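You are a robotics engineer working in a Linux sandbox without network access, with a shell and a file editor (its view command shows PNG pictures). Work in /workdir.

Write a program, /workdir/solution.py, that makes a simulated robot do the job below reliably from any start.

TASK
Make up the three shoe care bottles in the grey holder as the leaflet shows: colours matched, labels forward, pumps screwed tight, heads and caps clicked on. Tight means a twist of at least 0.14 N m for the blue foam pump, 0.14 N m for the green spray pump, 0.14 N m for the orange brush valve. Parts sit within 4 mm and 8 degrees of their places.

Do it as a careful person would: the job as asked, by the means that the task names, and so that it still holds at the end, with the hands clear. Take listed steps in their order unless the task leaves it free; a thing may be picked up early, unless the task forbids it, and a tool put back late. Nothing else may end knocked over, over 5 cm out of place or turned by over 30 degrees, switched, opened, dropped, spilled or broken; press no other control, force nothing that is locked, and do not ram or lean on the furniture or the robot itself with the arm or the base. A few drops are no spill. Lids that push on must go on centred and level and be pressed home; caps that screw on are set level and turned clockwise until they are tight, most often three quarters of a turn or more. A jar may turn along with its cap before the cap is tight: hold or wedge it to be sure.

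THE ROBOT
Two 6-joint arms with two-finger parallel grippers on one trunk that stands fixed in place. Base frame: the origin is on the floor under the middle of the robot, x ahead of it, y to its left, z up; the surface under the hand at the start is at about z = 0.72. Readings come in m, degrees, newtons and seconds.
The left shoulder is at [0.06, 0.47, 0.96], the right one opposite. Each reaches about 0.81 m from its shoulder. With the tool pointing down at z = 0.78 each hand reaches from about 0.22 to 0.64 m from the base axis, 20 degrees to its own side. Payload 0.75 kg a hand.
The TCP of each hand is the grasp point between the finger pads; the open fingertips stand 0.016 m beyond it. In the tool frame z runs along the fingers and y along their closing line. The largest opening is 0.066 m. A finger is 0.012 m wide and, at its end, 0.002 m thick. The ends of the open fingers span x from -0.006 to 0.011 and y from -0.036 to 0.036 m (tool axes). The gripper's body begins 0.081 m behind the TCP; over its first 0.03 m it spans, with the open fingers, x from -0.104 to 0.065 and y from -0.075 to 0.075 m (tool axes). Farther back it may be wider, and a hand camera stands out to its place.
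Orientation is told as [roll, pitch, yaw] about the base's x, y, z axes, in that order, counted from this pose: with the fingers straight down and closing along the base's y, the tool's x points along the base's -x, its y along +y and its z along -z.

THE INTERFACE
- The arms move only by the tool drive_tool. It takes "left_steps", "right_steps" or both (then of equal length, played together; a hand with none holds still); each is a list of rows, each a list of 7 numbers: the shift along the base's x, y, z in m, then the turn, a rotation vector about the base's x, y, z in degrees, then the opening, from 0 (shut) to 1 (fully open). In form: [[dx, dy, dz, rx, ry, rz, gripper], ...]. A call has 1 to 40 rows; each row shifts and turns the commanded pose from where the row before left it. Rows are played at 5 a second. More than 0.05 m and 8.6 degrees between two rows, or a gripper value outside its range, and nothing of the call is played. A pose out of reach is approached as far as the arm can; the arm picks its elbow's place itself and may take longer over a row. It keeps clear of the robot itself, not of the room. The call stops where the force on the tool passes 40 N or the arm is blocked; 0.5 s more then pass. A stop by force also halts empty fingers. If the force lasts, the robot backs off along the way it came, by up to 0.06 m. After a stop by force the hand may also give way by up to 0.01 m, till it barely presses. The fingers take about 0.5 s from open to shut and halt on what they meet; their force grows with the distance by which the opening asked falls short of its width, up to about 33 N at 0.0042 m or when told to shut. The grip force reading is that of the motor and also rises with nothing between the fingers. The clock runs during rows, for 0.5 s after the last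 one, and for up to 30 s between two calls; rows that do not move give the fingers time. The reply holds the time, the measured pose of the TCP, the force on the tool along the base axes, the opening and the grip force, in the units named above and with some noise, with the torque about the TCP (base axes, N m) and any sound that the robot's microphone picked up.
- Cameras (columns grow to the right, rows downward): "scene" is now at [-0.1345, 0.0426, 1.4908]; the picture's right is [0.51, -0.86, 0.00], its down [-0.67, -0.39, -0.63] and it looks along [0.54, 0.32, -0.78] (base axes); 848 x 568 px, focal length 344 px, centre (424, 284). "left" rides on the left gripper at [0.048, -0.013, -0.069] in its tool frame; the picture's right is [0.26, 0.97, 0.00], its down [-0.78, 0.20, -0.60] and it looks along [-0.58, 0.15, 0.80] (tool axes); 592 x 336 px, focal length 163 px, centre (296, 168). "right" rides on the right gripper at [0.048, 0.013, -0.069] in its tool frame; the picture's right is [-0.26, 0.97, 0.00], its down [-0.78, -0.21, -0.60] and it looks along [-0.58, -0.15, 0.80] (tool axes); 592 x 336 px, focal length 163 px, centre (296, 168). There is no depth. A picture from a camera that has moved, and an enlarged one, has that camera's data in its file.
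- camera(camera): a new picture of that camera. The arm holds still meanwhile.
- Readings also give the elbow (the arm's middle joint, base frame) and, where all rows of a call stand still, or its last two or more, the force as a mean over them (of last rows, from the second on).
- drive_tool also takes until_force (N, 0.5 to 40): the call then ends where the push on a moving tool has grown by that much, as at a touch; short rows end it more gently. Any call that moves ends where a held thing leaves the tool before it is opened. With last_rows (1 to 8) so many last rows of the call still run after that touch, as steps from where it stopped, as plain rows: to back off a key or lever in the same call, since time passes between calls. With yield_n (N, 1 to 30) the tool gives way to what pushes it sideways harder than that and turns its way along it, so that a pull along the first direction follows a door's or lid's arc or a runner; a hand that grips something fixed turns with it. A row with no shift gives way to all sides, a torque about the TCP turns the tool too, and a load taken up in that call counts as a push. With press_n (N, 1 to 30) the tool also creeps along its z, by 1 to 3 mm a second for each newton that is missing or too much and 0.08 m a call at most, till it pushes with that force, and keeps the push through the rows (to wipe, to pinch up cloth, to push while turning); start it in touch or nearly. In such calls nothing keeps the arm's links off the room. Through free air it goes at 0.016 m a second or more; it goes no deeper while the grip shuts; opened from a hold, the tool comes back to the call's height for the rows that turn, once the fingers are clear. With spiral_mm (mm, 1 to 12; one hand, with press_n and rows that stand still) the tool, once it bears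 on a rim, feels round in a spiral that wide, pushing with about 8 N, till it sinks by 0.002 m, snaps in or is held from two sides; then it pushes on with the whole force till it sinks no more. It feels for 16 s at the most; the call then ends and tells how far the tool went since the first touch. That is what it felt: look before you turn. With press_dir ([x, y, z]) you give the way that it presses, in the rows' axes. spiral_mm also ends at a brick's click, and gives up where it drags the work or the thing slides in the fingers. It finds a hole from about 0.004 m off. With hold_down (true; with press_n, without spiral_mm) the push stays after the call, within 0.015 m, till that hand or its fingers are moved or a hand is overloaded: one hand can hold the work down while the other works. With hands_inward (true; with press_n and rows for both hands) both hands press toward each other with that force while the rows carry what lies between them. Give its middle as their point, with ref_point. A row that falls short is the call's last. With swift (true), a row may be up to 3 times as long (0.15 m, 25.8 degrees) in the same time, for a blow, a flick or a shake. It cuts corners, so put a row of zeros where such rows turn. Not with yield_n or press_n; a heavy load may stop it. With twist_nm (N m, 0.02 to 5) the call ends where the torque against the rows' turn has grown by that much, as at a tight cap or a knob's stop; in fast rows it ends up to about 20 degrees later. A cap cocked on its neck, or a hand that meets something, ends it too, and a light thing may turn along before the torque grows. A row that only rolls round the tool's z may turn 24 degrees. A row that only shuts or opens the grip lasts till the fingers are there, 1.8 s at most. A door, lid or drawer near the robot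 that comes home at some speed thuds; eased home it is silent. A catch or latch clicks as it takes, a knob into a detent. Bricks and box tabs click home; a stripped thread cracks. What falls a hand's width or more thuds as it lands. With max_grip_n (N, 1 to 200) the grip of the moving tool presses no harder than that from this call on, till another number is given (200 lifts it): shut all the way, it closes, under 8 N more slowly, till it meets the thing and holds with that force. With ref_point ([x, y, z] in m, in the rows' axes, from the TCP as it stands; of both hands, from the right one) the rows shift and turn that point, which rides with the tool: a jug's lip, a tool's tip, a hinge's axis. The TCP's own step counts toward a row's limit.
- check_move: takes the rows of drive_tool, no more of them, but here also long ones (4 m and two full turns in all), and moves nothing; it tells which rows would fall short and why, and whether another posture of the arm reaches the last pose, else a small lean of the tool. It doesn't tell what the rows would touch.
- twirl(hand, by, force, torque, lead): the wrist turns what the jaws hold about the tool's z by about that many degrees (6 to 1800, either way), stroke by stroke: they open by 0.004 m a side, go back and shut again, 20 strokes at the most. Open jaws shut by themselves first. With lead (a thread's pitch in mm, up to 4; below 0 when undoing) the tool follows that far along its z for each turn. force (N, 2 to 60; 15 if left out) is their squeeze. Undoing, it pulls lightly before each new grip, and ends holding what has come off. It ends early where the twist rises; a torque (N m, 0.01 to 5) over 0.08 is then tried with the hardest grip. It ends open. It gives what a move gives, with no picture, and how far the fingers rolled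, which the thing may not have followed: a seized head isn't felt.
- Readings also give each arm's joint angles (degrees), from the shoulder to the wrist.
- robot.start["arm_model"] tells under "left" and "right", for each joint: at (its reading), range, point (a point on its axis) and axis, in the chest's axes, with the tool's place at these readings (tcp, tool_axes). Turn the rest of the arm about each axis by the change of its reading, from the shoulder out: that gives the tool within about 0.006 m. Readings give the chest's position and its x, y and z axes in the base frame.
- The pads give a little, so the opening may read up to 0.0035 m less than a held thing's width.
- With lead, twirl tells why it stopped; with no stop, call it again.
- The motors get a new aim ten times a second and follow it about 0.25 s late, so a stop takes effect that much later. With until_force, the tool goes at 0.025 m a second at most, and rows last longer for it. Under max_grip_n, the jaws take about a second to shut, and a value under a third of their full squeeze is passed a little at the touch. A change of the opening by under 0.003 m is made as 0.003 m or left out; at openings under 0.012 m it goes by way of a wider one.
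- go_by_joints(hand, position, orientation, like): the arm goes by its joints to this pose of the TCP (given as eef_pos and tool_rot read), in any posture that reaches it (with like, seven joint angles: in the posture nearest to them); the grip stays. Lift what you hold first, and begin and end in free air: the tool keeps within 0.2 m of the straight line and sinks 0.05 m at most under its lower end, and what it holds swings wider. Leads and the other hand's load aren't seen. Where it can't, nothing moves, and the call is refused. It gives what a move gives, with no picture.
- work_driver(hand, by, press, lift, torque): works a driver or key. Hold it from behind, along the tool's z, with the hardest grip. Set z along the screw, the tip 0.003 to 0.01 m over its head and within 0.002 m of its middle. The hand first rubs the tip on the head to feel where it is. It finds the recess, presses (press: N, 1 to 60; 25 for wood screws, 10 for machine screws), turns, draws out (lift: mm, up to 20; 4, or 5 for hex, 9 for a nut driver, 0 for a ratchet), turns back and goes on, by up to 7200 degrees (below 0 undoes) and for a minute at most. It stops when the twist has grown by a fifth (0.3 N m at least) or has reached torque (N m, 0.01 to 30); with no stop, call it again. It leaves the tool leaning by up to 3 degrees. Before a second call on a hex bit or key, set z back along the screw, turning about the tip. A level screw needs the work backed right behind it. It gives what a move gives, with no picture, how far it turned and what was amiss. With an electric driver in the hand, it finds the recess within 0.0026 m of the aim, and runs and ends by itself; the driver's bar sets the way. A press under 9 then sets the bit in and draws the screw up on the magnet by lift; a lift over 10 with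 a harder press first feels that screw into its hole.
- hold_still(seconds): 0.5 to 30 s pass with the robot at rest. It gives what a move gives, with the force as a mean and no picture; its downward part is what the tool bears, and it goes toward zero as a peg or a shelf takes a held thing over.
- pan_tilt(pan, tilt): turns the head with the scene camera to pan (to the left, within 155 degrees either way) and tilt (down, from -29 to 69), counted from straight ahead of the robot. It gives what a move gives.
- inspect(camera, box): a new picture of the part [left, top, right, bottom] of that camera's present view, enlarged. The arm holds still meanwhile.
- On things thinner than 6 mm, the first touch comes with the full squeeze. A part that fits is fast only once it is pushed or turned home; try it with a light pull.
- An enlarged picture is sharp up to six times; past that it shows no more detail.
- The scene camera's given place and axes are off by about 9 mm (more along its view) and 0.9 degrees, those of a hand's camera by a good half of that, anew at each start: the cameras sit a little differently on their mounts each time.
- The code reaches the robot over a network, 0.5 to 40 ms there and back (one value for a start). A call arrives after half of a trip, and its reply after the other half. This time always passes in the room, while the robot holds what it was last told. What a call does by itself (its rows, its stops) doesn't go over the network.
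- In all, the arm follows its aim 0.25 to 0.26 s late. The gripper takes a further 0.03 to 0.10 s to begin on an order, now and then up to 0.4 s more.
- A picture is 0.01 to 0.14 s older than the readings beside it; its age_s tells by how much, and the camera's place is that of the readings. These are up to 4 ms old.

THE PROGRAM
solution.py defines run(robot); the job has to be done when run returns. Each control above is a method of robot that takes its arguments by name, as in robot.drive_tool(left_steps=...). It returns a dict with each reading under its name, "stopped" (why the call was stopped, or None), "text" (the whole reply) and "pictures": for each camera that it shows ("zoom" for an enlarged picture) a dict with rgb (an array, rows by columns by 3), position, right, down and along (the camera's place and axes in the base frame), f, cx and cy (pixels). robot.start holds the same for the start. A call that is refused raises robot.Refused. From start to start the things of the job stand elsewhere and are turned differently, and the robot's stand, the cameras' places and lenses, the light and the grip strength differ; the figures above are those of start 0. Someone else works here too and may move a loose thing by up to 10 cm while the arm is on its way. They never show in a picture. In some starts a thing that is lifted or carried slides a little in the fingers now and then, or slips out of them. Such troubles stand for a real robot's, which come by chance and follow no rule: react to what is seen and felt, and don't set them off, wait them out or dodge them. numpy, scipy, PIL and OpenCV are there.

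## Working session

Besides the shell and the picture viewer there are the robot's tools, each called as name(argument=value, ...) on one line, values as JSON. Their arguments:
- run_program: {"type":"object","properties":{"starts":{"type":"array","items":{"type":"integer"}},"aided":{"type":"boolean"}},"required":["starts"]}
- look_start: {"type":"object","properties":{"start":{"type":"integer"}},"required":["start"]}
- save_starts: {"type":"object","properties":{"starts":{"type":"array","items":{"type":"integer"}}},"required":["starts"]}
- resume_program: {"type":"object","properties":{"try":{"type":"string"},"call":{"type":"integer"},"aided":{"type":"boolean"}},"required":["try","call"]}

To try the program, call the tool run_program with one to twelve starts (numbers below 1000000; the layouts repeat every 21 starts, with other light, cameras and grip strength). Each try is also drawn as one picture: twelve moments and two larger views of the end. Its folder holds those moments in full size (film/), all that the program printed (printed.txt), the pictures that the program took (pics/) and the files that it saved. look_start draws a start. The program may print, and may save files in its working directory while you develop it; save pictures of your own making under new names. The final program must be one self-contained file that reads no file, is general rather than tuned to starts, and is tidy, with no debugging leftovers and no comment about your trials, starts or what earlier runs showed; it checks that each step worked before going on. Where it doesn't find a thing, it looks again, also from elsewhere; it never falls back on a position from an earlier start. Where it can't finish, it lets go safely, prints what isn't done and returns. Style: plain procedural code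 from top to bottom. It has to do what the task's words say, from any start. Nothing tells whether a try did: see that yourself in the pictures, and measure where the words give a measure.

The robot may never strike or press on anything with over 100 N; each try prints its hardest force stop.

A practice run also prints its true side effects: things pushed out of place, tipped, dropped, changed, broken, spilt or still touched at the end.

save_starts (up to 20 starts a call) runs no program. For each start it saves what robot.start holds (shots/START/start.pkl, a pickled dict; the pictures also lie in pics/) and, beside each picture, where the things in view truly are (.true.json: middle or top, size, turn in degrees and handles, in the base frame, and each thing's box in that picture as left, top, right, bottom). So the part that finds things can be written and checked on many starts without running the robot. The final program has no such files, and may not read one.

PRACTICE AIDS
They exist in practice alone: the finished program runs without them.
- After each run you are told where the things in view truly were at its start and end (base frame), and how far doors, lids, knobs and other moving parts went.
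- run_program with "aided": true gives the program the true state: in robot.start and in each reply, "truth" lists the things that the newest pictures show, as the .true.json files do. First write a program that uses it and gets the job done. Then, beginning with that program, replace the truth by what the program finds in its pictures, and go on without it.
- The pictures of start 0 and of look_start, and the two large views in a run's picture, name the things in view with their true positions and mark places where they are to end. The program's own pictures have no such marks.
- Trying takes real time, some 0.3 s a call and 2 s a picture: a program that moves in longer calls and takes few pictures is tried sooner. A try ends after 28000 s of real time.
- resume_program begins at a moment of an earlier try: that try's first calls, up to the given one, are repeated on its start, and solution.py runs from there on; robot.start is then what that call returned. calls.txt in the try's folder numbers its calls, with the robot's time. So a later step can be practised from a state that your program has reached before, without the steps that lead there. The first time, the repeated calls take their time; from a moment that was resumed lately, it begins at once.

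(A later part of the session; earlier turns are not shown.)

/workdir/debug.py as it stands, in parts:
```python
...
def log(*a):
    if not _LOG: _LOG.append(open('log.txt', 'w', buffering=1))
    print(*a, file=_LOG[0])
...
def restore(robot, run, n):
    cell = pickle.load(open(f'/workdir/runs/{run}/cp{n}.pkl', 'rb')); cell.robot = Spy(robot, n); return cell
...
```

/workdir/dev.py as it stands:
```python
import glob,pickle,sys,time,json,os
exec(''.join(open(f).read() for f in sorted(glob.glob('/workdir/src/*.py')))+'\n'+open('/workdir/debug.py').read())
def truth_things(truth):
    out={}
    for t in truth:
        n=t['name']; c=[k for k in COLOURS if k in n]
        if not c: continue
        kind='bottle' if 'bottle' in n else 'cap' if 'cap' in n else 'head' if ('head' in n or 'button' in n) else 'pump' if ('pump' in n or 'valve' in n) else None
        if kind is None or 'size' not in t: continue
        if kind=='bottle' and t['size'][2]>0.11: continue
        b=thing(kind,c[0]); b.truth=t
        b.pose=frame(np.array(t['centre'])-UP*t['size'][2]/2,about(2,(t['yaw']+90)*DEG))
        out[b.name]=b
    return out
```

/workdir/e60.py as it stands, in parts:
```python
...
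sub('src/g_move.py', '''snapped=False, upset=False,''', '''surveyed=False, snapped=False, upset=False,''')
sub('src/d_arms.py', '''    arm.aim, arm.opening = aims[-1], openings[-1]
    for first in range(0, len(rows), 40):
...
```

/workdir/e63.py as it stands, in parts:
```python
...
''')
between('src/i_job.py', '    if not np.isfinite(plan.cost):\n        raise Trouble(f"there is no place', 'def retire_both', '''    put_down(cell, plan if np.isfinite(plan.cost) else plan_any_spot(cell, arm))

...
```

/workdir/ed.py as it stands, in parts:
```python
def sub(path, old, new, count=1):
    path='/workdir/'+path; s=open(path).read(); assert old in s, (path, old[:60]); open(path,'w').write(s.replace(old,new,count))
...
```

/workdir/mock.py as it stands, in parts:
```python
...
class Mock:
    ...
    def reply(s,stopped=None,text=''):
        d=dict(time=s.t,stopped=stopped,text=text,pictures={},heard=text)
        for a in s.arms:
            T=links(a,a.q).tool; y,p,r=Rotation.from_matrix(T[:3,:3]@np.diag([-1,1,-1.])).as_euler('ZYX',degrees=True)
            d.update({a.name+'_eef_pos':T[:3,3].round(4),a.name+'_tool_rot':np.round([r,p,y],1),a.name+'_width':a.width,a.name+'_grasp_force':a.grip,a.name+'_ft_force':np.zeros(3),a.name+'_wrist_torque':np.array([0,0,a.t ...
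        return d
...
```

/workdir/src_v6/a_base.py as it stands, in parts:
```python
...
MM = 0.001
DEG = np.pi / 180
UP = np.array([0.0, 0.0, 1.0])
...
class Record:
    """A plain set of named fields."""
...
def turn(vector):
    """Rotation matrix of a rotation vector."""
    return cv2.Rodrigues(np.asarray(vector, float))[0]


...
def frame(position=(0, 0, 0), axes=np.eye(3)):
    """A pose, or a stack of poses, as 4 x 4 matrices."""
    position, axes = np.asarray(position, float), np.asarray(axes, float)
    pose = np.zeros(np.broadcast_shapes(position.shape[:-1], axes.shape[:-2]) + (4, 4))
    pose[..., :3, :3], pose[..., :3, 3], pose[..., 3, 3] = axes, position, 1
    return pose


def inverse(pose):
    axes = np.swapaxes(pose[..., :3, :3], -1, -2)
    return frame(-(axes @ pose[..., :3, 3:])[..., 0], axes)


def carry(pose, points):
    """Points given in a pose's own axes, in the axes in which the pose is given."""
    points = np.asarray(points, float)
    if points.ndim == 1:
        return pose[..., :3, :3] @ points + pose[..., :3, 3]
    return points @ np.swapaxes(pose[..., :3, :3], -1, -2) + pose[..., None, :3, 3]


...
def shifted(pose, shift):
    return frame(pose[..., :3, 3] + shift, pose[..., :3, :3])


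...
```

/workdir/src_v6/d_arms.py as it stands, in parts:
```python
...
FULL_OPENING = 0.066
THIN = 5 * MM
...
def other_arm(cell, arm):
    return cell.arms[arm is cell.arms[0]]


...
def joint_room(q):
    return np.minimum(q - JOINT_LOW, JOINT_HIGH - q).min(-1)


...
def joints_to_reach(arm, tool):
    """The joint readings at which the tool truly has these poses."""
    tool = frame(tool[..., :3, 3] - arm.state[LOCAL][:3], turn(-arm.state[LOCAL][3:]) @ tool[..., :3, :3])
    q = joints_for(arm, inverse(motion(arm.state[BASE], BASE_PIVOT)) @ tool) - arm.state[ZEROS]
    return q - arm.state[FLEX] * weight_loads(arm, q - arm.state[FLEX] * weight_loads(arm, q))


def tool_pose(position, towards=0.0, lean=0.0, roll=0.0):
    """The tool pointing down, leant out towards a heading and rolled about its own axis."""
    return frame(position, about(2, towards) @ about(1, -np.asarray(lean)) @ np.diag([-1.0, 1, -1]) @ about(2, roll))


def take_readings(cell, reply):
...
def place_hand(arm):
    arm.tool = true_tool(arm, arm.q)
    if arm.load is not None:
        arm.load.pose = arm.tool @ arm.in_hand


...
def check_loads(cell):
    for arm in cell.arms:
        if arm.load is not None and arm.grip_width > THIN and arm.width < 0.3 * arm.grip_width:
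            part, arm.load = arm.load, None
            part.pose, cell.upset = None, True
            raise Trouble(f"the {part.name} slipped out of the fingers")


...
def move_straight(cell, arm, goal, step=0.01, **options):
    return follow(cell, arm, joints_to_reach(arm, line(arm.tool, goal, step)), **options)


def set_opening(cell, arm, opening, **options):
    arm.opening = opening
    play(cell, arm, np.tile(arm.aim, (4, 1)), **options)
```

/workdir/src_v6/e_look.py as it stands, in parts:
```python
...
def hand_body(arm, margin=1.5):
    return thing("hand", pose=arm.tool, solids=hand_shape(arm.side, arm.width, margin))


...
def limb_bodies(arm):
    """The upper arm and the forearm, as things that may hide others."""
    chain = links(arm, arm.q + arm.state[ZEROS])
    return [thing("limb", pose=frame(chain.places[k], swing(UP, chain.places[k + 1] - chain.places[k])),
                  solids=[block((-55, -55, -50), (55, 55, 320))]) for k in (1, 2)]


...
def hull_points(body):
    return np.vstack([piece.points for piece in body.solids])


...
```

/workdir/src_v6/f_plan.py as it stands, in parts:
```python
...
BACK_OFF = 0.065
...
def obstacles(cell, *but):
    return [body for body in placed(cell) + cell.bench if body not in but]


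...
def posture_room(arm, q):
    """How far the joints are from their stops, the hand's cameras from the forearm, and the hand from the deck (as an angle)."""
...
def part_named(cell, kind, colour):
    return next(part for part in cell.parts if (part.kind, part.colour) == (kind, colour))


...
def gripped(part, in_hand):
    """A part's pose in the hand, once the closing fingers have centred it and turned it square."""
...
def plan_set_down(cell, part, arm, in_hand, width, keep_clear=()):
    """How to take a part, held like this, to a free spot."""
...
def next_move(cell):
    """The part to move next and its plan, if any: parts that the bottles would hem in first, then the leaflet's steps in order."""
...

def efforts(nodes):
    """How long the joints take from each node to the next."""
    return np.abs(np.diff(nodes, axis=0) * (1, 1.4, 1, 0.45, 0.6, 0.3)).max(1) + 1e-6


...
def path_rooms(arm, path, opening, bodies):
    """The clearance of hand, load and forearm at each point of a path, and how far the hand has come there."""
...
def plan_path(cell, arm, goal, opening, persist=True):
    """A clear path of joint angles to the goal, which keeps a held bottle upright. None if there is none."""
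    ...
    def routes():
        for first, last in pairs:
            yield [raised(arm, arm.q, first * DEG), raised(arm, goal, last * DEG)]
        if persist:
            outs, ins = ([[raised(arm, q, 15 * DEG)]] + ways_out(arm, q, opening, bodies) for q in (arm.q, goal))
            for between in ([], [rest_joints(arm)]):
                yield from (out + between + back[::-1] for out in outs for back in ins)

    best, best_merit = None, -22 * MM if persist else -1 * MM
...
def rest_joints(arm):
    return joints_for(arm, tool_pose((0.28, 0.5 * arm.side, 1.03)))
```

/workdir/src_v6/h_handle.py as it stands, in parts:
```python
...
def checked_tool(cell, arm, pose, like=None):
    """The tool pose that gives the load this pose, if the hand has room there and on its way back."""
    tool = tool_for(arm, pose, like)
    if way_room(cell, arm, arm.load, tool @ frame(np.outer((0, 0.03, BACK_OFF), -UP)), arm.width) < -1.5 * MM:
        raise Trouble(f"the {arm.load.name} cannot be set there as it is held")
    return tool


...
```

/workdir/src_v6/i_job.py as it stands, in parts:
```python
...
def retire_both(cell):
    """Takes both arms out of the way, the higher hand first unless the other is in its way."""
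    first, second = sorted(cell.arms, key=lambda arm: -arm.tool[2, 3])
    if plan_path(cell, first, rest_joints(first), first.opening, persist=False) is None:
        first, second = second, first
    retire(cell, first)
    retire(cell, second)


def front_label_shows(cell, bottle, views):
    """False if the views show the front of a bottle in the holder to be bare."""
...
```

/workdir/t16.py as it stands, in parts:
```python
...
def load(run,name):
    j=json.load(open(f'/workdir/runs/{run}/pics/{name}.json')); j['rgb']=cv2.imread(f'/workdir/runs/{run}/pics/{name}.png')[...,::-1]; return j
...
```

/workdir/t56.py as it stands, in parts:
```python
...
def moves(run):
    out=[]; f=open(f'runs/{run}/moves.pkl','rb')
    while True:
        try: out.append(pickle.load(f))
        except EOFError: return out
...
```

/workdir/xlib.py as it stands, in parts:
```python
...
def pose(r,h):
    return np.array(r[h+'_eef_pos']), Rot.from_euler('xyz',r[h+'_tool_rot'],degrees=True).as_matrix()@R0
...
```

```bash
cd /workdir; export OMP_NUM_THREADS=1; cat > t60.py <<'EOF'
from dev import *
import time
cell=restore(Record(start={},Refused=0),'030_start62',658)
part=part_named(cell,'head','blue')
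t=time.time()
p,plan=next_move(cell); print(p.name, plan.cost, plan.arm.name, time.time()-t)
arm=plan.arm
tool=part.pose@plan.hold
print('tool',tool[:3,3],'lift',plan.lift, 'holder', cell.holder.pose[:3,3])
lifted=shifted(tool,plan.lift)
arm.q=joints_to_reach(arm,lifted); arm.load=part; arm.in_hand=gripped(part,inverse(plan.hold)); arm.width=0.0198; place_hand(arm)
print('q',arm.q/DEG, posture_room(arm,arm.q)/DEG)
goal=joints_to_reach(arm,shifted(checked_tool(cell,arm,plan.pose,plan.tool),0.03*UP))
print('goal',goal/DEG, plan.pose[:3,3], posture_room(arm,goal)/DEG)
other=other_arm(cell,arm)
bodies = obstacles(cell, arm.load) + [hand_body(other, 20)] + limb_bodies(other)
for q in (arm.q,goal):
    print('room',path_rooms(arm,np.array([q,q]),arm.width,bodies)[0]/MM)
t=time.time(); print(plan_path(cell,arm,goal,arm.width) is not None, time.time()-t)
import pickle
mv=pickle.load(open('runs/030_start62/moves.pkl','rb'))
print(type(mv), len(mv), mv[-1] if isinstance(mv,list) else list(mv)[-3:])
EOF
python3 t60.py 2>&1 | cut -c1-600; sed -n 1,23p debug.py
```

```text
blue head 4.002865576106011 right 2.520051956176758
tool [0.51 -0.29 0.75] lift [0.03 0.02 0.06] holder [0.47 -0.01 0.72]
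q [28.85 57.81 49.2 -16.29 92.38 -112.76] 8.187113339951038
goal [3.2 23.75 117.63 9.49 32.83 123.39] [0.45 -0.42 0.72] 18.83378529587288
room [6.81 6.81]
room [13.02 13.02]
True 2.9471495151519775
<class 'tuple'> 3 [1, {'left_steps': [[0.006977151905793788, 0.01202649797756749, 0.008052959421094186, -0.42759899266484563, -0.33491065662408, 0.02395439664554248, 1.0], [0.01098021072645744, 0.019954178946232304, 0.006037831446368047, 0.02612795615667553, -0.040334732865943815, 0.00832153399824754, 1.0], [0.013981965804936547, 0.030640935793573215, 0.008383525731967545, 0.044432015220113245, -0.05687162798901858, 0.012521014587090198, 1.0], [0.010969017368712808, 0.03121149217073918, 0.007551809885950389, 0.050097984651330425, -0.05204621759001476, 0.012567078754922459, 1.0], [0.00795758739
import pickle, traceback, time as _time
np.set_printoptions(precision=2, suppress=True, linewidth=170, formatter={'float': lambda v: '%g' % round(v, 2)})
_LOG = []
def log(*a):
    if not _LOG: _LOG.append(open('log.txt', 'w', buffering=1))
    print(*a, file=_LOG[0])
def tw(t): return np.r_[t[:3] / MM, t[3:] / DEG].round(1)
KNOWN = ('time:', 'chest ', 'head pan') + tuple(a + '_' + b for a in ('left', 'right') for b in ('eef_pos', 'tool_rot', 'ft_force', 'wrist_torque', 'width', 'grasp_force', 'joint angles', 'elbow', 'mean force')) + ('left joints allow', 'right joints allow')
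def trace(cell, arm, what, n, options):
    r = cell.reply
    extra = [l for l in r['text'].splitlines() if not l.startswith(KNOWN + ('stopped in', 'stops so far')) and l.strip()]
    log(f"  #{cell.robot.n} {r['time']:6.1f} {arm.name[0]} {n:2d}", (arm.tool[:3, 3] / MM).round(1), 'w%.1f' % (arm.width / MM), 'g', r[arm.name + '_grasp_force'], 'F', arm.force, 'T', arm.torque, options or '', r['stopped'] or '', *extra)
class Spy:
    def __init__(self, robot, n=0): self.robot, self.n, self.start, self.Refused, self.moves = robot, n, robot.start, robot.Refused, []
    def __getattr__(self, name):
        def call(**k):
            r = getattr(self.robot, name)(**k); self.n += 1
            if name == 'drive_tool':
                with open('moves.pkl', 'ab') as f: pickle.dump((self.n, k, {a: b for a, b in r.items() if a not in ('truth', 'pictures')}), f)
            return r
        return call
import sys, types
_m = types.ModuleType('recmod'); _m.Record = Record; Record.__module__ = 'recmod'; sys.modules['recmod'] = _m
```

```bash
cd /workdir; export OMP_NUM_THREADS=1; cat > t60.py <<'EOF'
from dev import *
import time, pickle
cell=restore(Record(start={},Refused=0),'030_start62',658)
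part=part_named(cell,'head','blue')
p,plan=next_move(cell)
arm=plan.arm
f=open('runs/030_start62/moves.pkl','rb'); mv={}
while True:
    try: n,k,r=pickle.load(f); mv[n]=r
    except EOFError: break
take_readings(cell,mv[671])
print(arm.tool[:3,3], 'q', arm.q/DEG, posture_room(arm,arm.q)/DEG, joint_room(arm.q)/DEG)
take_readings(cell,mv[670]); print('q at grip',arm.q/DEG, posture_room(arm,arm.q)/DEG)
in_hand=gripped(part,inverse(arm.tool)@part.pose)
take_readings(cell,mv[671])
arm.load=part; arm.in_hand=in_hand; place_hand(arm)
other=other_arm(cell,arm)
bodies = obstacles(cell, arm.load) + [hand_body(other, 20)] + limb_bodies(other)
print('room',path_rooms(arm,np.array([arm.q,arm.q]),arm.width,bodies)[0]/MM)
for b in bodies:
    r=path_rooms(arm,np.array([arm.q,arm.q]),arm.width,[b])[0][0]
    if r<0.015: print(getattr(b,'name',None), r/MM, carry(b.pose,hull_points(b)).mean(0))
plan=plan_set_down(cell,part,arm,arm.in_hand,arm.width+1.5*MM); print(plan.cost)
goal=joints_to_reach(arm,shifted(checked_tool(cell,arm,plan.pose,plan.tool),0.03*UP))
print('goal',goal/DEG, plan.pose[:3,3], posture_room(arm,goal)/DEG)
import dev
old=dev.route_merit
def rm(*a):
    m=old(*a); ms.append(m); return m
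ms=[]
plan_path.__globals__['route_merit']=rm
print(plan_path(cell,arm,goal,arm.width) is not None, np.array(ms[:130])/MM)
EOF
python3 t60.py 2>&1 | cut -c1-600
```

```text
[0.54 -0.27 0.8] q [29 58.23 48.42 -16.61 93.02 -112.95] 7.774502173727484 7.774502173727484
q at grip [29.07 55.55 65.16 -16.84 79.49 -108.62] 10.452005601207143
room [7.99 7.99]
bench 7.994822710607476 [0.71 -0.57 0.89]
3.9988510091564655
goal [3.07 23.43 117.81 10.01 32.77 122.95] [0.45 -0.42 0.72] 18.766043102945964
True [-119.74 -120.24 -121.15 -119.25 -119.99 -118.97 -116.82 -117.18 -109.65 -110.49 -116.61 -105.68 -111.91 -86.9 -100.07 -64.23 -87.34 -110.32 -84.09 -98.49 -70.09 -76.24
 -66.83 -67.49 -45.75 -94.04 -75.67 -68.84 -97.45 -61.52 -77.39 -53.43 -104.5 -88.58 -73.72 -106.1 -75.9 -83.31 -59.85 -71.17 -74.04 -58.67 -84.27 -65.52 -56.81 -45.53
 -105.46 -86.54 -72.63 -105.7 -74.25 -83.46 -58.08 -71.52 -71.51 -58.95 -85.96 -64.69 -55.61 -44.96 -82.38 -73.31 -43.31 -79.59 -57.68 -61.62 -39.08 -58.21 -41.12 -15.47
 -62.42 -20.88 -38.51 -15.45 -52.78 -52.78 -52.97 -52.78 -52.7 -52.72 -52.73 -62.42 -62.42 -62.06 -62.42 -61.9 -62.53 -61.96 -35.6 -35.6 -35.77 -35.6 -35.85 -35.55
 -35.82 -60.35 -60.35 -60.15 -60.35 -60.27 -60.34 -60.23 -34.64 -34.64 -34.82 -34.64 -34.89 -34.93 -34.87 -37.98 -37.98 -38.41 -37.98 -37.77 -37.85 -37.75 -15.5 -15.5
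 -15.44 -15.5 -15.53 -15.52 -15.54 -15.44 -15.5 -15.5 -15.44 -15.42 -15.47 -27.55]
```

```bash
cd /workdir; for f in runs/02[5-9]_start*/log.txt runs/030_start*/log.txt; do grep -B1 -H "slipped" $f | grep -v -- '^--' | sed 's/runs.//; s/.log.txt//; s/; the commanded.*//; s/ F \[.*T \[[^]]*\]//' | cut -c1-190; done; echo; grep -h "left the tool" runs/0[23]*_start*/log.txt | grep -v " w0\.[0-9]" | cut -c1-170
```

```text
026_start13-  #725 1162.0 r 37 [453.1 -338.5 871.5] w0.0 g 25.9  stopped in row 13 (right hand): the held thing left the tool
026_start13:TROUBLE the green head slipped out of the fingers
026_start22-  #187  345.0 l 48 [362.5 92.9 913.3] w0.0 g 17.3  stopped in row 15 (left hand): the held thing left the tool
026_start22:TROUBLE the green bottle slipped out of the fingers
028_start27-  #945 1713.9 r 92 [413.8 -417.8 1061.3] w0.0 g 19.1  stopped in row 11 (right hand): the held thing left the tool
028_start27:TROUBLE the blue head slipped out of the fingers
029_start41-  #1093 1902.6 r 28 [436.2 -86.6 931.2] w0.0 g 25.9  stopped in row 21 (right hand): the held thing left the tool
029_start41:TROUBLE the orange cap slipped out of the fingers 
029_start42-  #232  386.8 l 33 [395.5 323 913.1] w0.0 g 19.9  stopped in row 13 (left hand): the held thing left the tool
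029_start42:TROUBLE the orange bottle slipped out of the fingers 
030_start46-  #638 1185.0 l 12 [521.8 113 862.9] w4.3 g 32.1  stopped in row 8 (left hand): the held thing left the tool
030_start46:TROUBLE the blue pump slipped out of the fingers 
030_start47-  #86  184.2 l 39 [268 505 1031] w65.8 g 0.1  stopped in row 1 (right hand): the held thing left the tool
030_start47:TROUBLE the orange cap slipped out of the fingers 
030_start48-  #724 1382.5 l 21 [487.4 86.6 891.3] w0.0 g 16.5  stopped in row 15 (left hand): the held thing left the tool
030_start48:TROUBLE the blue head slipped out of the fingers 
030_start49-  #332  624.4 r 50 [334.2 -218.1 844.1] w0.0 g 26.1  stopped in row 11 (right hand): the held thing left the tool
030_start49:TROUBLE the green pump slipped out of the fingers 
030_start53-  #568 1016.0 r 41 [390 -352.8 791.2] w0.0 g 21.9  stopped in row 29 (right hand): the held thing left the tool
030_start53:TROUBLE the orange pump slipped out of the fingers 
030_start53-  #765 1371.6 r 23 [435.5 -332.1 780.7] w0.0 g 22.8  stopped in row 10 (right hand): the held thing left the tool
030_start53:TROUBLE the green head slipped out of the fingers 
030_start55-  #242  398.5 l 26 [466.2 82.8 931.8] w0.0 g 16.6  stopped in row 20 (left hand): the held thing left the tool
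030_start55:TROUBLE the blue pump slipped out of the fingers 

  #184  398.6 r  9 [306.8 105.8 830.9] w23.4 g 33.6 F [-0.2 -1.8 -2.6] T [0.01 0 -0.01]  stopped in row 8 (right hand): the held thing left the tool; the commanded pose i
  #638 1185.0 l 12 [521.8 113 862.9] w4.3 g 32.1 F [-0.8 0.2 1.6] T [-0.06 0.11 -0.06]  stopped in row 8 (left hand): the held thing left the tool; the commanded pose is 
  #86  184.2 l 39 [268 505 1031] w65.8 g 0.1 F [-0.6 0.2 0.4] T [-0.01 0.04 -0.05]  stopped in row 1 (right hand): the held thing left the tool; the commanded pose is now
```

```bash
cd /workdir; cat runs/02[89]_start*/log.txt runs/030_start*/log.txt | grep TROUBLE | sed 's/blue \|green \|orange //g' | sort | uniq -c | sort -rn
```

```text
      8 TROUBLE no clear path 
      7 TROUBLE there is no place for the bottle 
      6 TROUBLE the fingers missed the head
      6 TROUBLE the fingers met something at the pump
      6 TROUBLE not found: pump 
      4 TROUBLE the pump slipped out of the fingers 
      4 TROUBLE the cap is not where it was 
      3 TROUBLE there is no way to take the cap 
      3 TROUBLE there is less room round the pump than it seemed 
      3 TROUBLE there is less room round the pump than it seemed
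      3 TROUBLE the pump is not where it was 
      3 TROUBLE the pump is not where it was
      3 TROUBLE the bottle would not go home 
      3 TROUBLE the bottle would not go home
      2 TROUBLE the pump did not come up with the hand 
      2 TROUBLE the head slipped out of the fingers 
      2 TROUBLE the cap slipped out of the fingers 
      2 TROUBLE the cap is not where it was
      1 TROUBLE there is less room round the head than it seemed
      1 TROUBLE the pump does not sit right
      1 TROUBLE the pump did not come free
      1 TROUBLE the head would not go home 
      1 TROUBLE the head slipped out of the fingers
      1 TROUBLE the head is not where it was 
      1 TROUBLE the head is not where it was
      1 TROUBLE the fingers missed the cap 
      1 TROUBLE the cap would not go home
      1 TROUBLE the bottle slipped out of the fingers 
      1 TROUBLE the bottle did not come free 
      1 TROUBLE not found: cap 
      1 TROUBLE not found: bottle, pump 
```

```bash
cd /workdir; for s in 026_start22 029_start42; do echo == $s; grep -A28 "bottle slipped" runs/$s/log.txt | grep -v "err \[" | cut -c1-170; tail -1 runs/$s/log.txt; done; grep -l "w23.4 g 33.6" runs/0[23]*/log.txt
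```

```text
== 026_start22
TROUBLE the green bottle slipped out of the fingers
  #188  353.4 l 39 [267.9 510.6 1026.4] w0.0 g 16.7 F [-0.5 0.9 -1.2] T [-0.05 -0.05 -0.05]  
FIT 39 s[0.1 0.1 -0.2 0 -0 0] Ho:970/1018 R:354/354 bB:213/213 oB:348/400 bP:470/489 gP:159/227 oP:194/232 bH:117/133 gH:140/140 oH:95/95 bC:70/70 gC:271/271 oC:70/70 bB[
front label blue bottle 45.0 38.0
  guess green bottle view 0 [340 118 764] [0 -0 1] own 0.99 all 497/498
  guess green bottle view 0 [339 117 766] [-0 -0 1] own 0.99 all 496/497
label green bottle [[85, 8], [0, 0], [0, 0], [0, 0]]
  #195  364.7 r 41 [440.9 60.8 875.3] w65.6 g 0.0 F [-1.8 -3 0.8] T [-0.06 0.04 -0.03]  
  #196  365.4 r 41 [441 60.8 875.5] w65.6 g 0.1 F [1.7 1.4 -0.2] T [0.03 0.03 -0.03]  
FIT 40 r[0.2 0.6 -0.8 0.1 -0.1 0.1]  Ho:28/64 bB:88/94 gB:98/100 oB:127/127 gB[-0.9 0.4 0 -0 -0 0.6] oB[0.3 0.2 0 -0 -0 -1]
label green bottle [[85, 8], [70, 0], [52, 2], [0, 0]]
TRUTH stock bB[-0.1 -0 -0.4]y0 gB[-0.9 0.7 -0.1]y0 oB[-0 0.6 -0.1]y-0 bP[-0.7 -0.1 0.6] gP[-1.4 1.1 1.5] oP[-0.7 -1.2 0.6] bH[-0.3 -0 -0.1] gH[-0.3 0.4 -0.1] oH[-0.3 -1 0
CHECKPOINT 199 stock
PLAN orange bottle left cost 2.7 relay  w 42.0 lean 0 0 t 365.4
  #200  377.5 r 42 [262.9 -497.4 1031.3] w65.6 g 0.0 F [-0.3 0.2 0.4] T [0.01 0.02 0.04]  
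  #201  378.4 r 42 [263.1 -497.9 1030.9] w65.6 g 0.0 F [0.6 0.2 0.3] T [0.04 0.03 0.01]  
  #202  384.7 l 29 [409.6 158.9 854.1] w62.2 g 0.2 F [1.1 0 -0.4] T [0 -0.01 -0.04]  
FIT 41 l[-0.3 -1.1 0.3 0.1 -0 0.2] s[-0 -0 0 -0 0 -0] Ho:435/476 bB:182/185 gB:176/176 oB:230/238 gP:255/350 gH:39/39 gB[0.8 -0.5 0 -0 0 -0.6] oB[-0.2 -0.3 -0 -0 0 1] gP[
room 20.0 20.0 opening 62.5
  #205  386.9 l  6 [410.4 159.3 838.9] w62.2 g 0.1 F [1.2 0.3 0.5] T [-0.05 -0.02 0.01]  
FIT 42 l[0.1 -0 -0.3 0 0 -0] s[-0 -0 0 -0 0 0] Ho:399/442 bB:176/178 gB:157/158 oB:226/243 gP:248/352 gH:39/39
room 20.0 20.0 opening 62.5
    settled True 0 1.1
  #208  390.1 l 12 [409 160.2 790.5] w62.2 g 0.1 F [-0.9 2.5 0.8] T [-0.07 -0.01 -0.01]  
END [] 1758.2
== 029_start42
TROUBLE the orange bottle slipped out of the fingers 
  #233  394.4 l 35 [278.1 504.6 1029] w0.0 g 19.4 F [-0.5 0.2 0.6] T [-0.02 -0.03 -0.03]  
FIT 44 s[0 -0 -0.1 0 -0 0] Ho:694/966 R:324/324 bB:239/242 gB:121/121 bP:185/295 gP:355/371 oP:531/546 bH:97/103 gH:70/70 oH:78/80 bC:124/124 gC:97/97 oC:279/280 V s159/2
front label blue bottle 49.0 37.0
front label green bottle 40.0 31.0
  guess orange bottle view 1 [392 351 764] [0 -0 1] own 1.00 all 285/285
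  guess orange bottle view 1 [390 350 767] [0 -0 1] own 1.00 all 286/286
  guess orange bottle view 1 [410 364 741] [0.82 0.57 -0] own 0.69 all 87/141
  guess orange bottle view 1 [411 364 739] [0.82 0.57 -0.07] own 0.84 all 87/108
label orange bottle [[88, 0], [0, 0], [0, 0], [0, 0]]
  #240  405.0 l 25 [430.7 532.4 894.8] w65.7 g 0.1 F [-0.9 -0.5 -0.9] T [0.02 -0.02 -0.02]  
FIT 45 l[0.3 0.7 -1 -0.2 -0.1 -0.1]  Ho:130/186 R:61/76 bB:67/82 gB:39/51 oB:218/227 oP:1/1 gH:98/98 oH:12/12 gC:73/80 oC:48/48 V l326/370 l421/491
label orange bottle [[88, 0], [0, 0], [60, 0], [70, 62]]
CHECKPOINT 242 stock
PLAN orange bottle left cost 0.1 final  w 42.0 lean 0 0 t 405.0
  #243  411.2 l 22 [389.1 348.4 855] w59.7 g 0.1 F [0.4 0.2 0.6] T [0.05 0.03 0.02]  
FIT 46 l[0.8 0.2 0.6 -0.1 0 0.2] s[0.1 -0 -0 -0 0 -0] Ho:353/435 bB:26/29 gB:193/198 oB:186/196 bP:139/201 oP:133/133 bH:7/9 gH:94/96 gC:105/105 V l413/522 s823/880 bP[0.
room 11.6 11.8 opening 59.5
  #246  413.7 l  6 [390.7 348.5 839.2] w59.7 g 0.0 F [0.8 -0.6 -0.2] T [-0.01 0 0.03]  
FIT 47 l[0.2 -0.3 0.1 -0.1 0 -0.1] s[0 -0 0 -0 0 0] Ho:341/419 bB:26/28 gB:214/216 oB:175/176 bP:142/191 oP:129/129 gH:97/98 gC:105/105 V l441/519 s788/843 bP[-0 0.1 -0 -
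room 11.6 11.9 opening 59.5
    settled True 0 0.8
  #249  418.1 l 12 [389.1 348.7 788.5] w59.7 g 0.0 F [-0.1 -0.3 0.2] T [-0.01 0.02 -0.01] {'until_force': 22} 
    settled True 0 0.6
END [] 1723.6
runs/029_start41/log.txt
```

```bash
cd /workdir; grep -B6 -A14 "w23.4 g 33.6" runs/029_start41/log.txt | grep -v "err \[" | cut -c1-200; python3 - <<'EOF'
import re,glob
# width change between grip and later, while held
import collections
ch=collections.defaultdict(list)
for f in sorted(glob.glob('/workdir/runs/02[689]_start*/log.txt')+glob.glob('/workdir/runs/030_start*/log.txt')):
    kind=None; w0=None
    for l in open(f):
        if l.startswith('PLAN'): kind=l.split()[2]; hand=l.split()[3][0]; w0=None; wmin=None
        m=re.match(r'  #\d+ +[\d.]+ ([lr]) +\d+ \[.*?\] w([\d.]+) g ([\d.]+)',l)
        if m and kind and m.group(1)==hand:
            w,g=float(m.group(2)),float(m.group(3))
            if 'max_grip_n\': 200' in l: w0=w; wmin=w
            elif w0 is not None and g>10: wmin=min(w,wmin)
            elif w0 is not None: ch[kind].append((round(w0,1),round(wmin,1),f[14:25])); w0=None
for k,v in ch.items():
    print(k,len(v),sorted([x for x in v if x[0]-x[1]>1.3],key=lambda x:x[1]/max(x[0],.1))[:25])
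EOF
```

```text
  #182  395.3 r  4 [306.7 105.1 788.3] w60.5 g 0.1 F [0.7 0.9 0.1] T [0.04 0.03 -0.03]   hardest press of base, trunk or arm so far: 50 N
    settled True 1 0.8
at grip [-0.5 0.7 -0.1 -0 0.1 0.1]
  #183  396.8 r  4 [307 105.6 788.4] w41.3 g 33.0 F [1.4 2.9 1.8] T [-0.2 0.07 -0.01] {'max_grip_n': 200}  hardest press of base, trunk or arm so far: 50 N
  #184  398.6 r  9 [306.8 105.8 830.9] w23.4 g 33.6 F [-0.2 -1.8 -2.6] T [0.01 0 -0.01]  stopped in row 8 (right hand): the held thing left the tool; the commanded pose is now the measured one hardest
FIT 36 r[0 0.3 0.2 0.1 -0.1 0.1]  Ho:273/284 bB:14/14 gB:31/124 oB:35/35 oH:26/26 gC:15/15 V r394/498 gB[0.8 0.4 -0.2 1.2 -0 0.1]
in hand [-0.5 0.5 0.3 -0.9 -0.6 0.2] 0.25 124.0
  #186  401.4 r 10 [315.8 119.4 831] w23.4 g 32.8 F [-0.8 -0.8 18.8] T [-0.09 -0.18 -0.04]   hardest press of base, trunk or arm so far: 50 N
  #187  402.7 r  4 [315.6 118.8 830.9] w23.4 g 32.4 F [0.2 -0.8 1.3] T [0.04 -0.15 0.06]   hardest press of base, trunk or arm so far: 50 N
  #188  404.3 r  4 [316 120 831.6] w45.4 g 0.0 F [0 2.6 0.2] T [-0.02 0.01 0.01]   hardest press of base, trunk or arm so far: 50 N
  #189  407.1 r 11 [297.9 97.9 885.3] w45.4 g 0.0 F [-0.6 0.1 -0.5] T [0.02 -0.01 0.03]   hardest press of base, trunk or arm so far: 50 N
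TROUBLE the green bottle did not come free 
  #190  414.5 r 34 [280.6 -509.1 1022.7] w45.4 g 0.1 F [-0.9 1.3 -0.3] T [0 0.01 0.05]   hardest press of base, trunk or arm so far: 50 N
FIT 37 s[-0 -0.1 -0.1 0 -0 0] Ho:813/854 R:316/317 bB:141/141 gB:4/326 oB:342/347 bP:217/293 gP:244/301 oP:213/233 bH:54/64 gH:82/82 oH:46/46 bC:101/101 gC:70/70 oC:131/131 V s119/259 s730/859 s763/86
  refit green bottle -318 0.01 [0 0 0 0 0 0] -316 0.04 [-1.5 -5.8 -2.3 -5.6 1.7 -1.6] -45 0.45 [10.2 -11.5 -5.8 -0.8 -20.1 -1.3]
bottle 178 [(41.4, 0.0, '029_start42'), (41.3, 23.4, '029_start41')]
pump 221 [(2.9, 0.0, '030_start48'), (33.8, 4.3, '030_start46')]
head 175 [(19.8, 0.0, '028_start27')]
cap 140 [(31.0, 0.0, '029_start41')]
```

```bash
cd /workdir; export OMP_NUM_THREADS=1; cat > t61.py <<'EOF'
from dev import *
import time, pickle, sys
rng=np.random.default_rng(1)
cell=restore(Record(start={},Refused=0),'030_start62',658)
part=part_named(cell,'head','blue')
arm=cell.arms[1]; other=cell.arms[0]
arm.load=part; arm.in_hand=inverse(part.grips.holds[len(part.grips.holds)//2,0]); arm.width=0.02
bodies = obstacles(cell, arm.load) + [hand_body(other, 20)] + limb_bodies(other)
def sample(tight):
    while True:
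        p=carry(cell.holder.pose,rng.uniform((-0.18,-0.45,0.04),(0.1,0.05,0.16)))
        t=tool_pose(p,rng.uniform(-np.pi,np.pi),rng.uniform(0,60*DEG),rng.uniform(-np.pi,np.pi))
        q=joints_to_reach(arm,t)
        if posture_room(arm,q)<2*DEG: continue
        r=path_rooms(arm,np.array([q,q]),arm.width,bodies)[0][0]
        rd=path_rooms(arm,np.array([q,q]),arm.width,cell.bench)[0][0]
        # needs a way back along the tool
        qb=joints_to_reach(arm,shifted(t,0.02*UP))
        if r>3*MM and (not tight or (rd<12*MM and p[2]>0.77)): return q
plan_path.__globals__['safer_way']=lambda cell,arm,nodes,o,b: nodes
fails=0; T=time.time(); N=int(sys.argv[1]); res=[]
for n in range(N):
    arm.q=sample(True); place_hand(arm); goal=sample(n%2)
    t=time.time(); p=plan_path(cell,arm,goal,arm.width)
    if p is None: fails+=1; res.append('FAIL'); print(n,'fail',arm.q/DEG,goal/DEG,arm.tool[:3,3],round(time.time()-t,1))
    else:
        fine=np.vstack([np.linspace(a,b,4)[:-1] for a,b in zip(np.vstack([arm.q,p]),p)])
        res.append('%.0f/%d'%(path_rooms(arm,fine,arm.width,bodies)[0].min()/MM,len(p)))
print(fails,N,time.time()-T,*res)
EOF
python3 t61.py 40 2>&1 | cut -c1-600
```

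```text
14 fail [28.07 53.99 53.23 -7.7 83.79 -159.09] [9.5 10.88 128.58 23.09 38.7 -156.26] [0.54 -0.24 0.81] 1.3
1 40 34.74759244918823 12/21 3/36 10/63 6/51 4/56 9/30 10/45 5/50 7/38 4/51 4/27 3/42 11/52 10/42 FAIL 4/16 7/46 8/50 7/44 6/30 6/30 4/59 9/18 7/71 4/69 5/41 9/20 5/34 10/18 6/56 3/22 9/41 10/32 4/44 8/52 4/38 11/52 4/47 6/20 6/68
```

```bash
cd /workdir; export OMP_NUM_THREADS=1; cat > e1.py <<'EOF'
from ed import *
sub('src/f_plan.py','''            for between in ([], [rest_joints(arm)]):
                yield from (out + between + back[::-1] for out in outs for back in ins)
''','''            yield from (out + back[::-1] for out in outs for back in ins)
            yield from ([*out, tucked(arm, out[-1]), tucked(arm, back[-1]), *back[::-1]] for out in outs for back in ins)
            yield from ([*out, rest_joints(arm), *back[::-1]] for out in outs for back in ins)
''')
sub('src/f_plan.py','''def efforts(nodes):''','''def tucked(arm, q):
    """The joints with the hand drawn in and up, where it has room to turn."""
    return np.r_[q[0], rest_joints(arm)[1:3], q[3:]]


def efforts(nodes):''')
sub('src/d_arms.py','''        if arm.load is not None and arm.grip_width > THIN and arm.width < 0.3 * arm.grip_width:
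''','''        if arm.load is not None and (arm.width < arm.grip_width - 4 * MM or "left the tool" in str(cell.reply["stopped"])):
''')
sub('src/i_job.py','''    """Takes both arms out of the way, the higher hand first unless the other is in its way."""
''','''    """Takes both arms out of the way, the higher hand first unless the other is in its way.

    Fingers that have shut again on a part that slipped let go of it first.
    """
    for arm in cell.arms:
        if arm.opening == 0 and arm.width > 1 * MM:
            set_opening(cell, arm, min(arm.width + 12 * MM, FULL_OPENING))
            move_straight(cell, arm, arm.tool @ frame((0, 0, -BACK_OFF)), free=False)
''')
EOF
python3 e1.py; grep -n THIN src/*; python3 t61.py 200 2>&1 | cut -c1-1600
```

```text
src/d_arms.py:17:THIN = 5 * MM
src/h_handle.py:164:    if stopped or slide > 8 * MM or (not seen and (part.kind == "bottle" or arm.grip_width < THIN)):
0 200 203.5656065940857 12/21 3/36 10/63 6/51 4/56 9/30 10/45 5/50 7/38 4/51 4/27 3/42 11/52 10/42 4/86 4/16 7/46 8/50 7/44 6/30 6/30 4/59 9/18 7/71 4/69 5/41 9/20 5/34 10/18 6/56 3/22 9/41 10/32 4/44 8/52 4/38 11/52 4/47 6/20 6/68 5/40 3/44 9/29 4/34 11/36 7/55 10/66 9/35 4/17 5/41 6/42 9/47 12/17 9/25 5/51 5/41 6/74 7/34 6/31 9/70 11/23 5/39 6/12 4/42 12/53 5/31 10/28 3/38 4/77 4/42 8/44 4/29 6/32 4/34 6/49 5/24 6/30 5/61 7/16 3/85 5/25 5/39 11/40 11/33 8/53 10/30 11/27 4/46 5/54 5/42 7/39 4/65 9/30 5/40 8/28 8/28 4/43 9/85 10/31 6/52 6/22 5/49 6/47 8/54 12/67 10/70 8/46 9/40 9/27 8/42 10/23 5/40 5/56 4/61 6/50 3/53 11/22 5/39 6/50 3/65 9/37 10/48 4/94 9/25 7/30 5/52 10/40 5/46 4/48 8/40 11/39 9/38 3/49 4/41 3/51 5/62 5/19 8/40 12/55 11/57 5/23 6/36 5/23 7/65 4/46 7/31 6/35 7/45 5/43 5/46 4/31 6/17 8/60 6/46 7/66 7/103 7/39 4/54 6/29 4/32 7/48 5/61 7/27 3/38 4/75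 8/100 3/60 5/108 6/26 4/34 4/57 9/53 6/63 12/10 10/48 5/24 10/19 4/48 12/68 4/24 6/17 4/43 4/27 7/40 6/38 6/56 5/36 4/39 6/39 3/36 11/28 9/30 3/20 6/47 11/18 4/56 12/62 10/88 4/55 7/37
```

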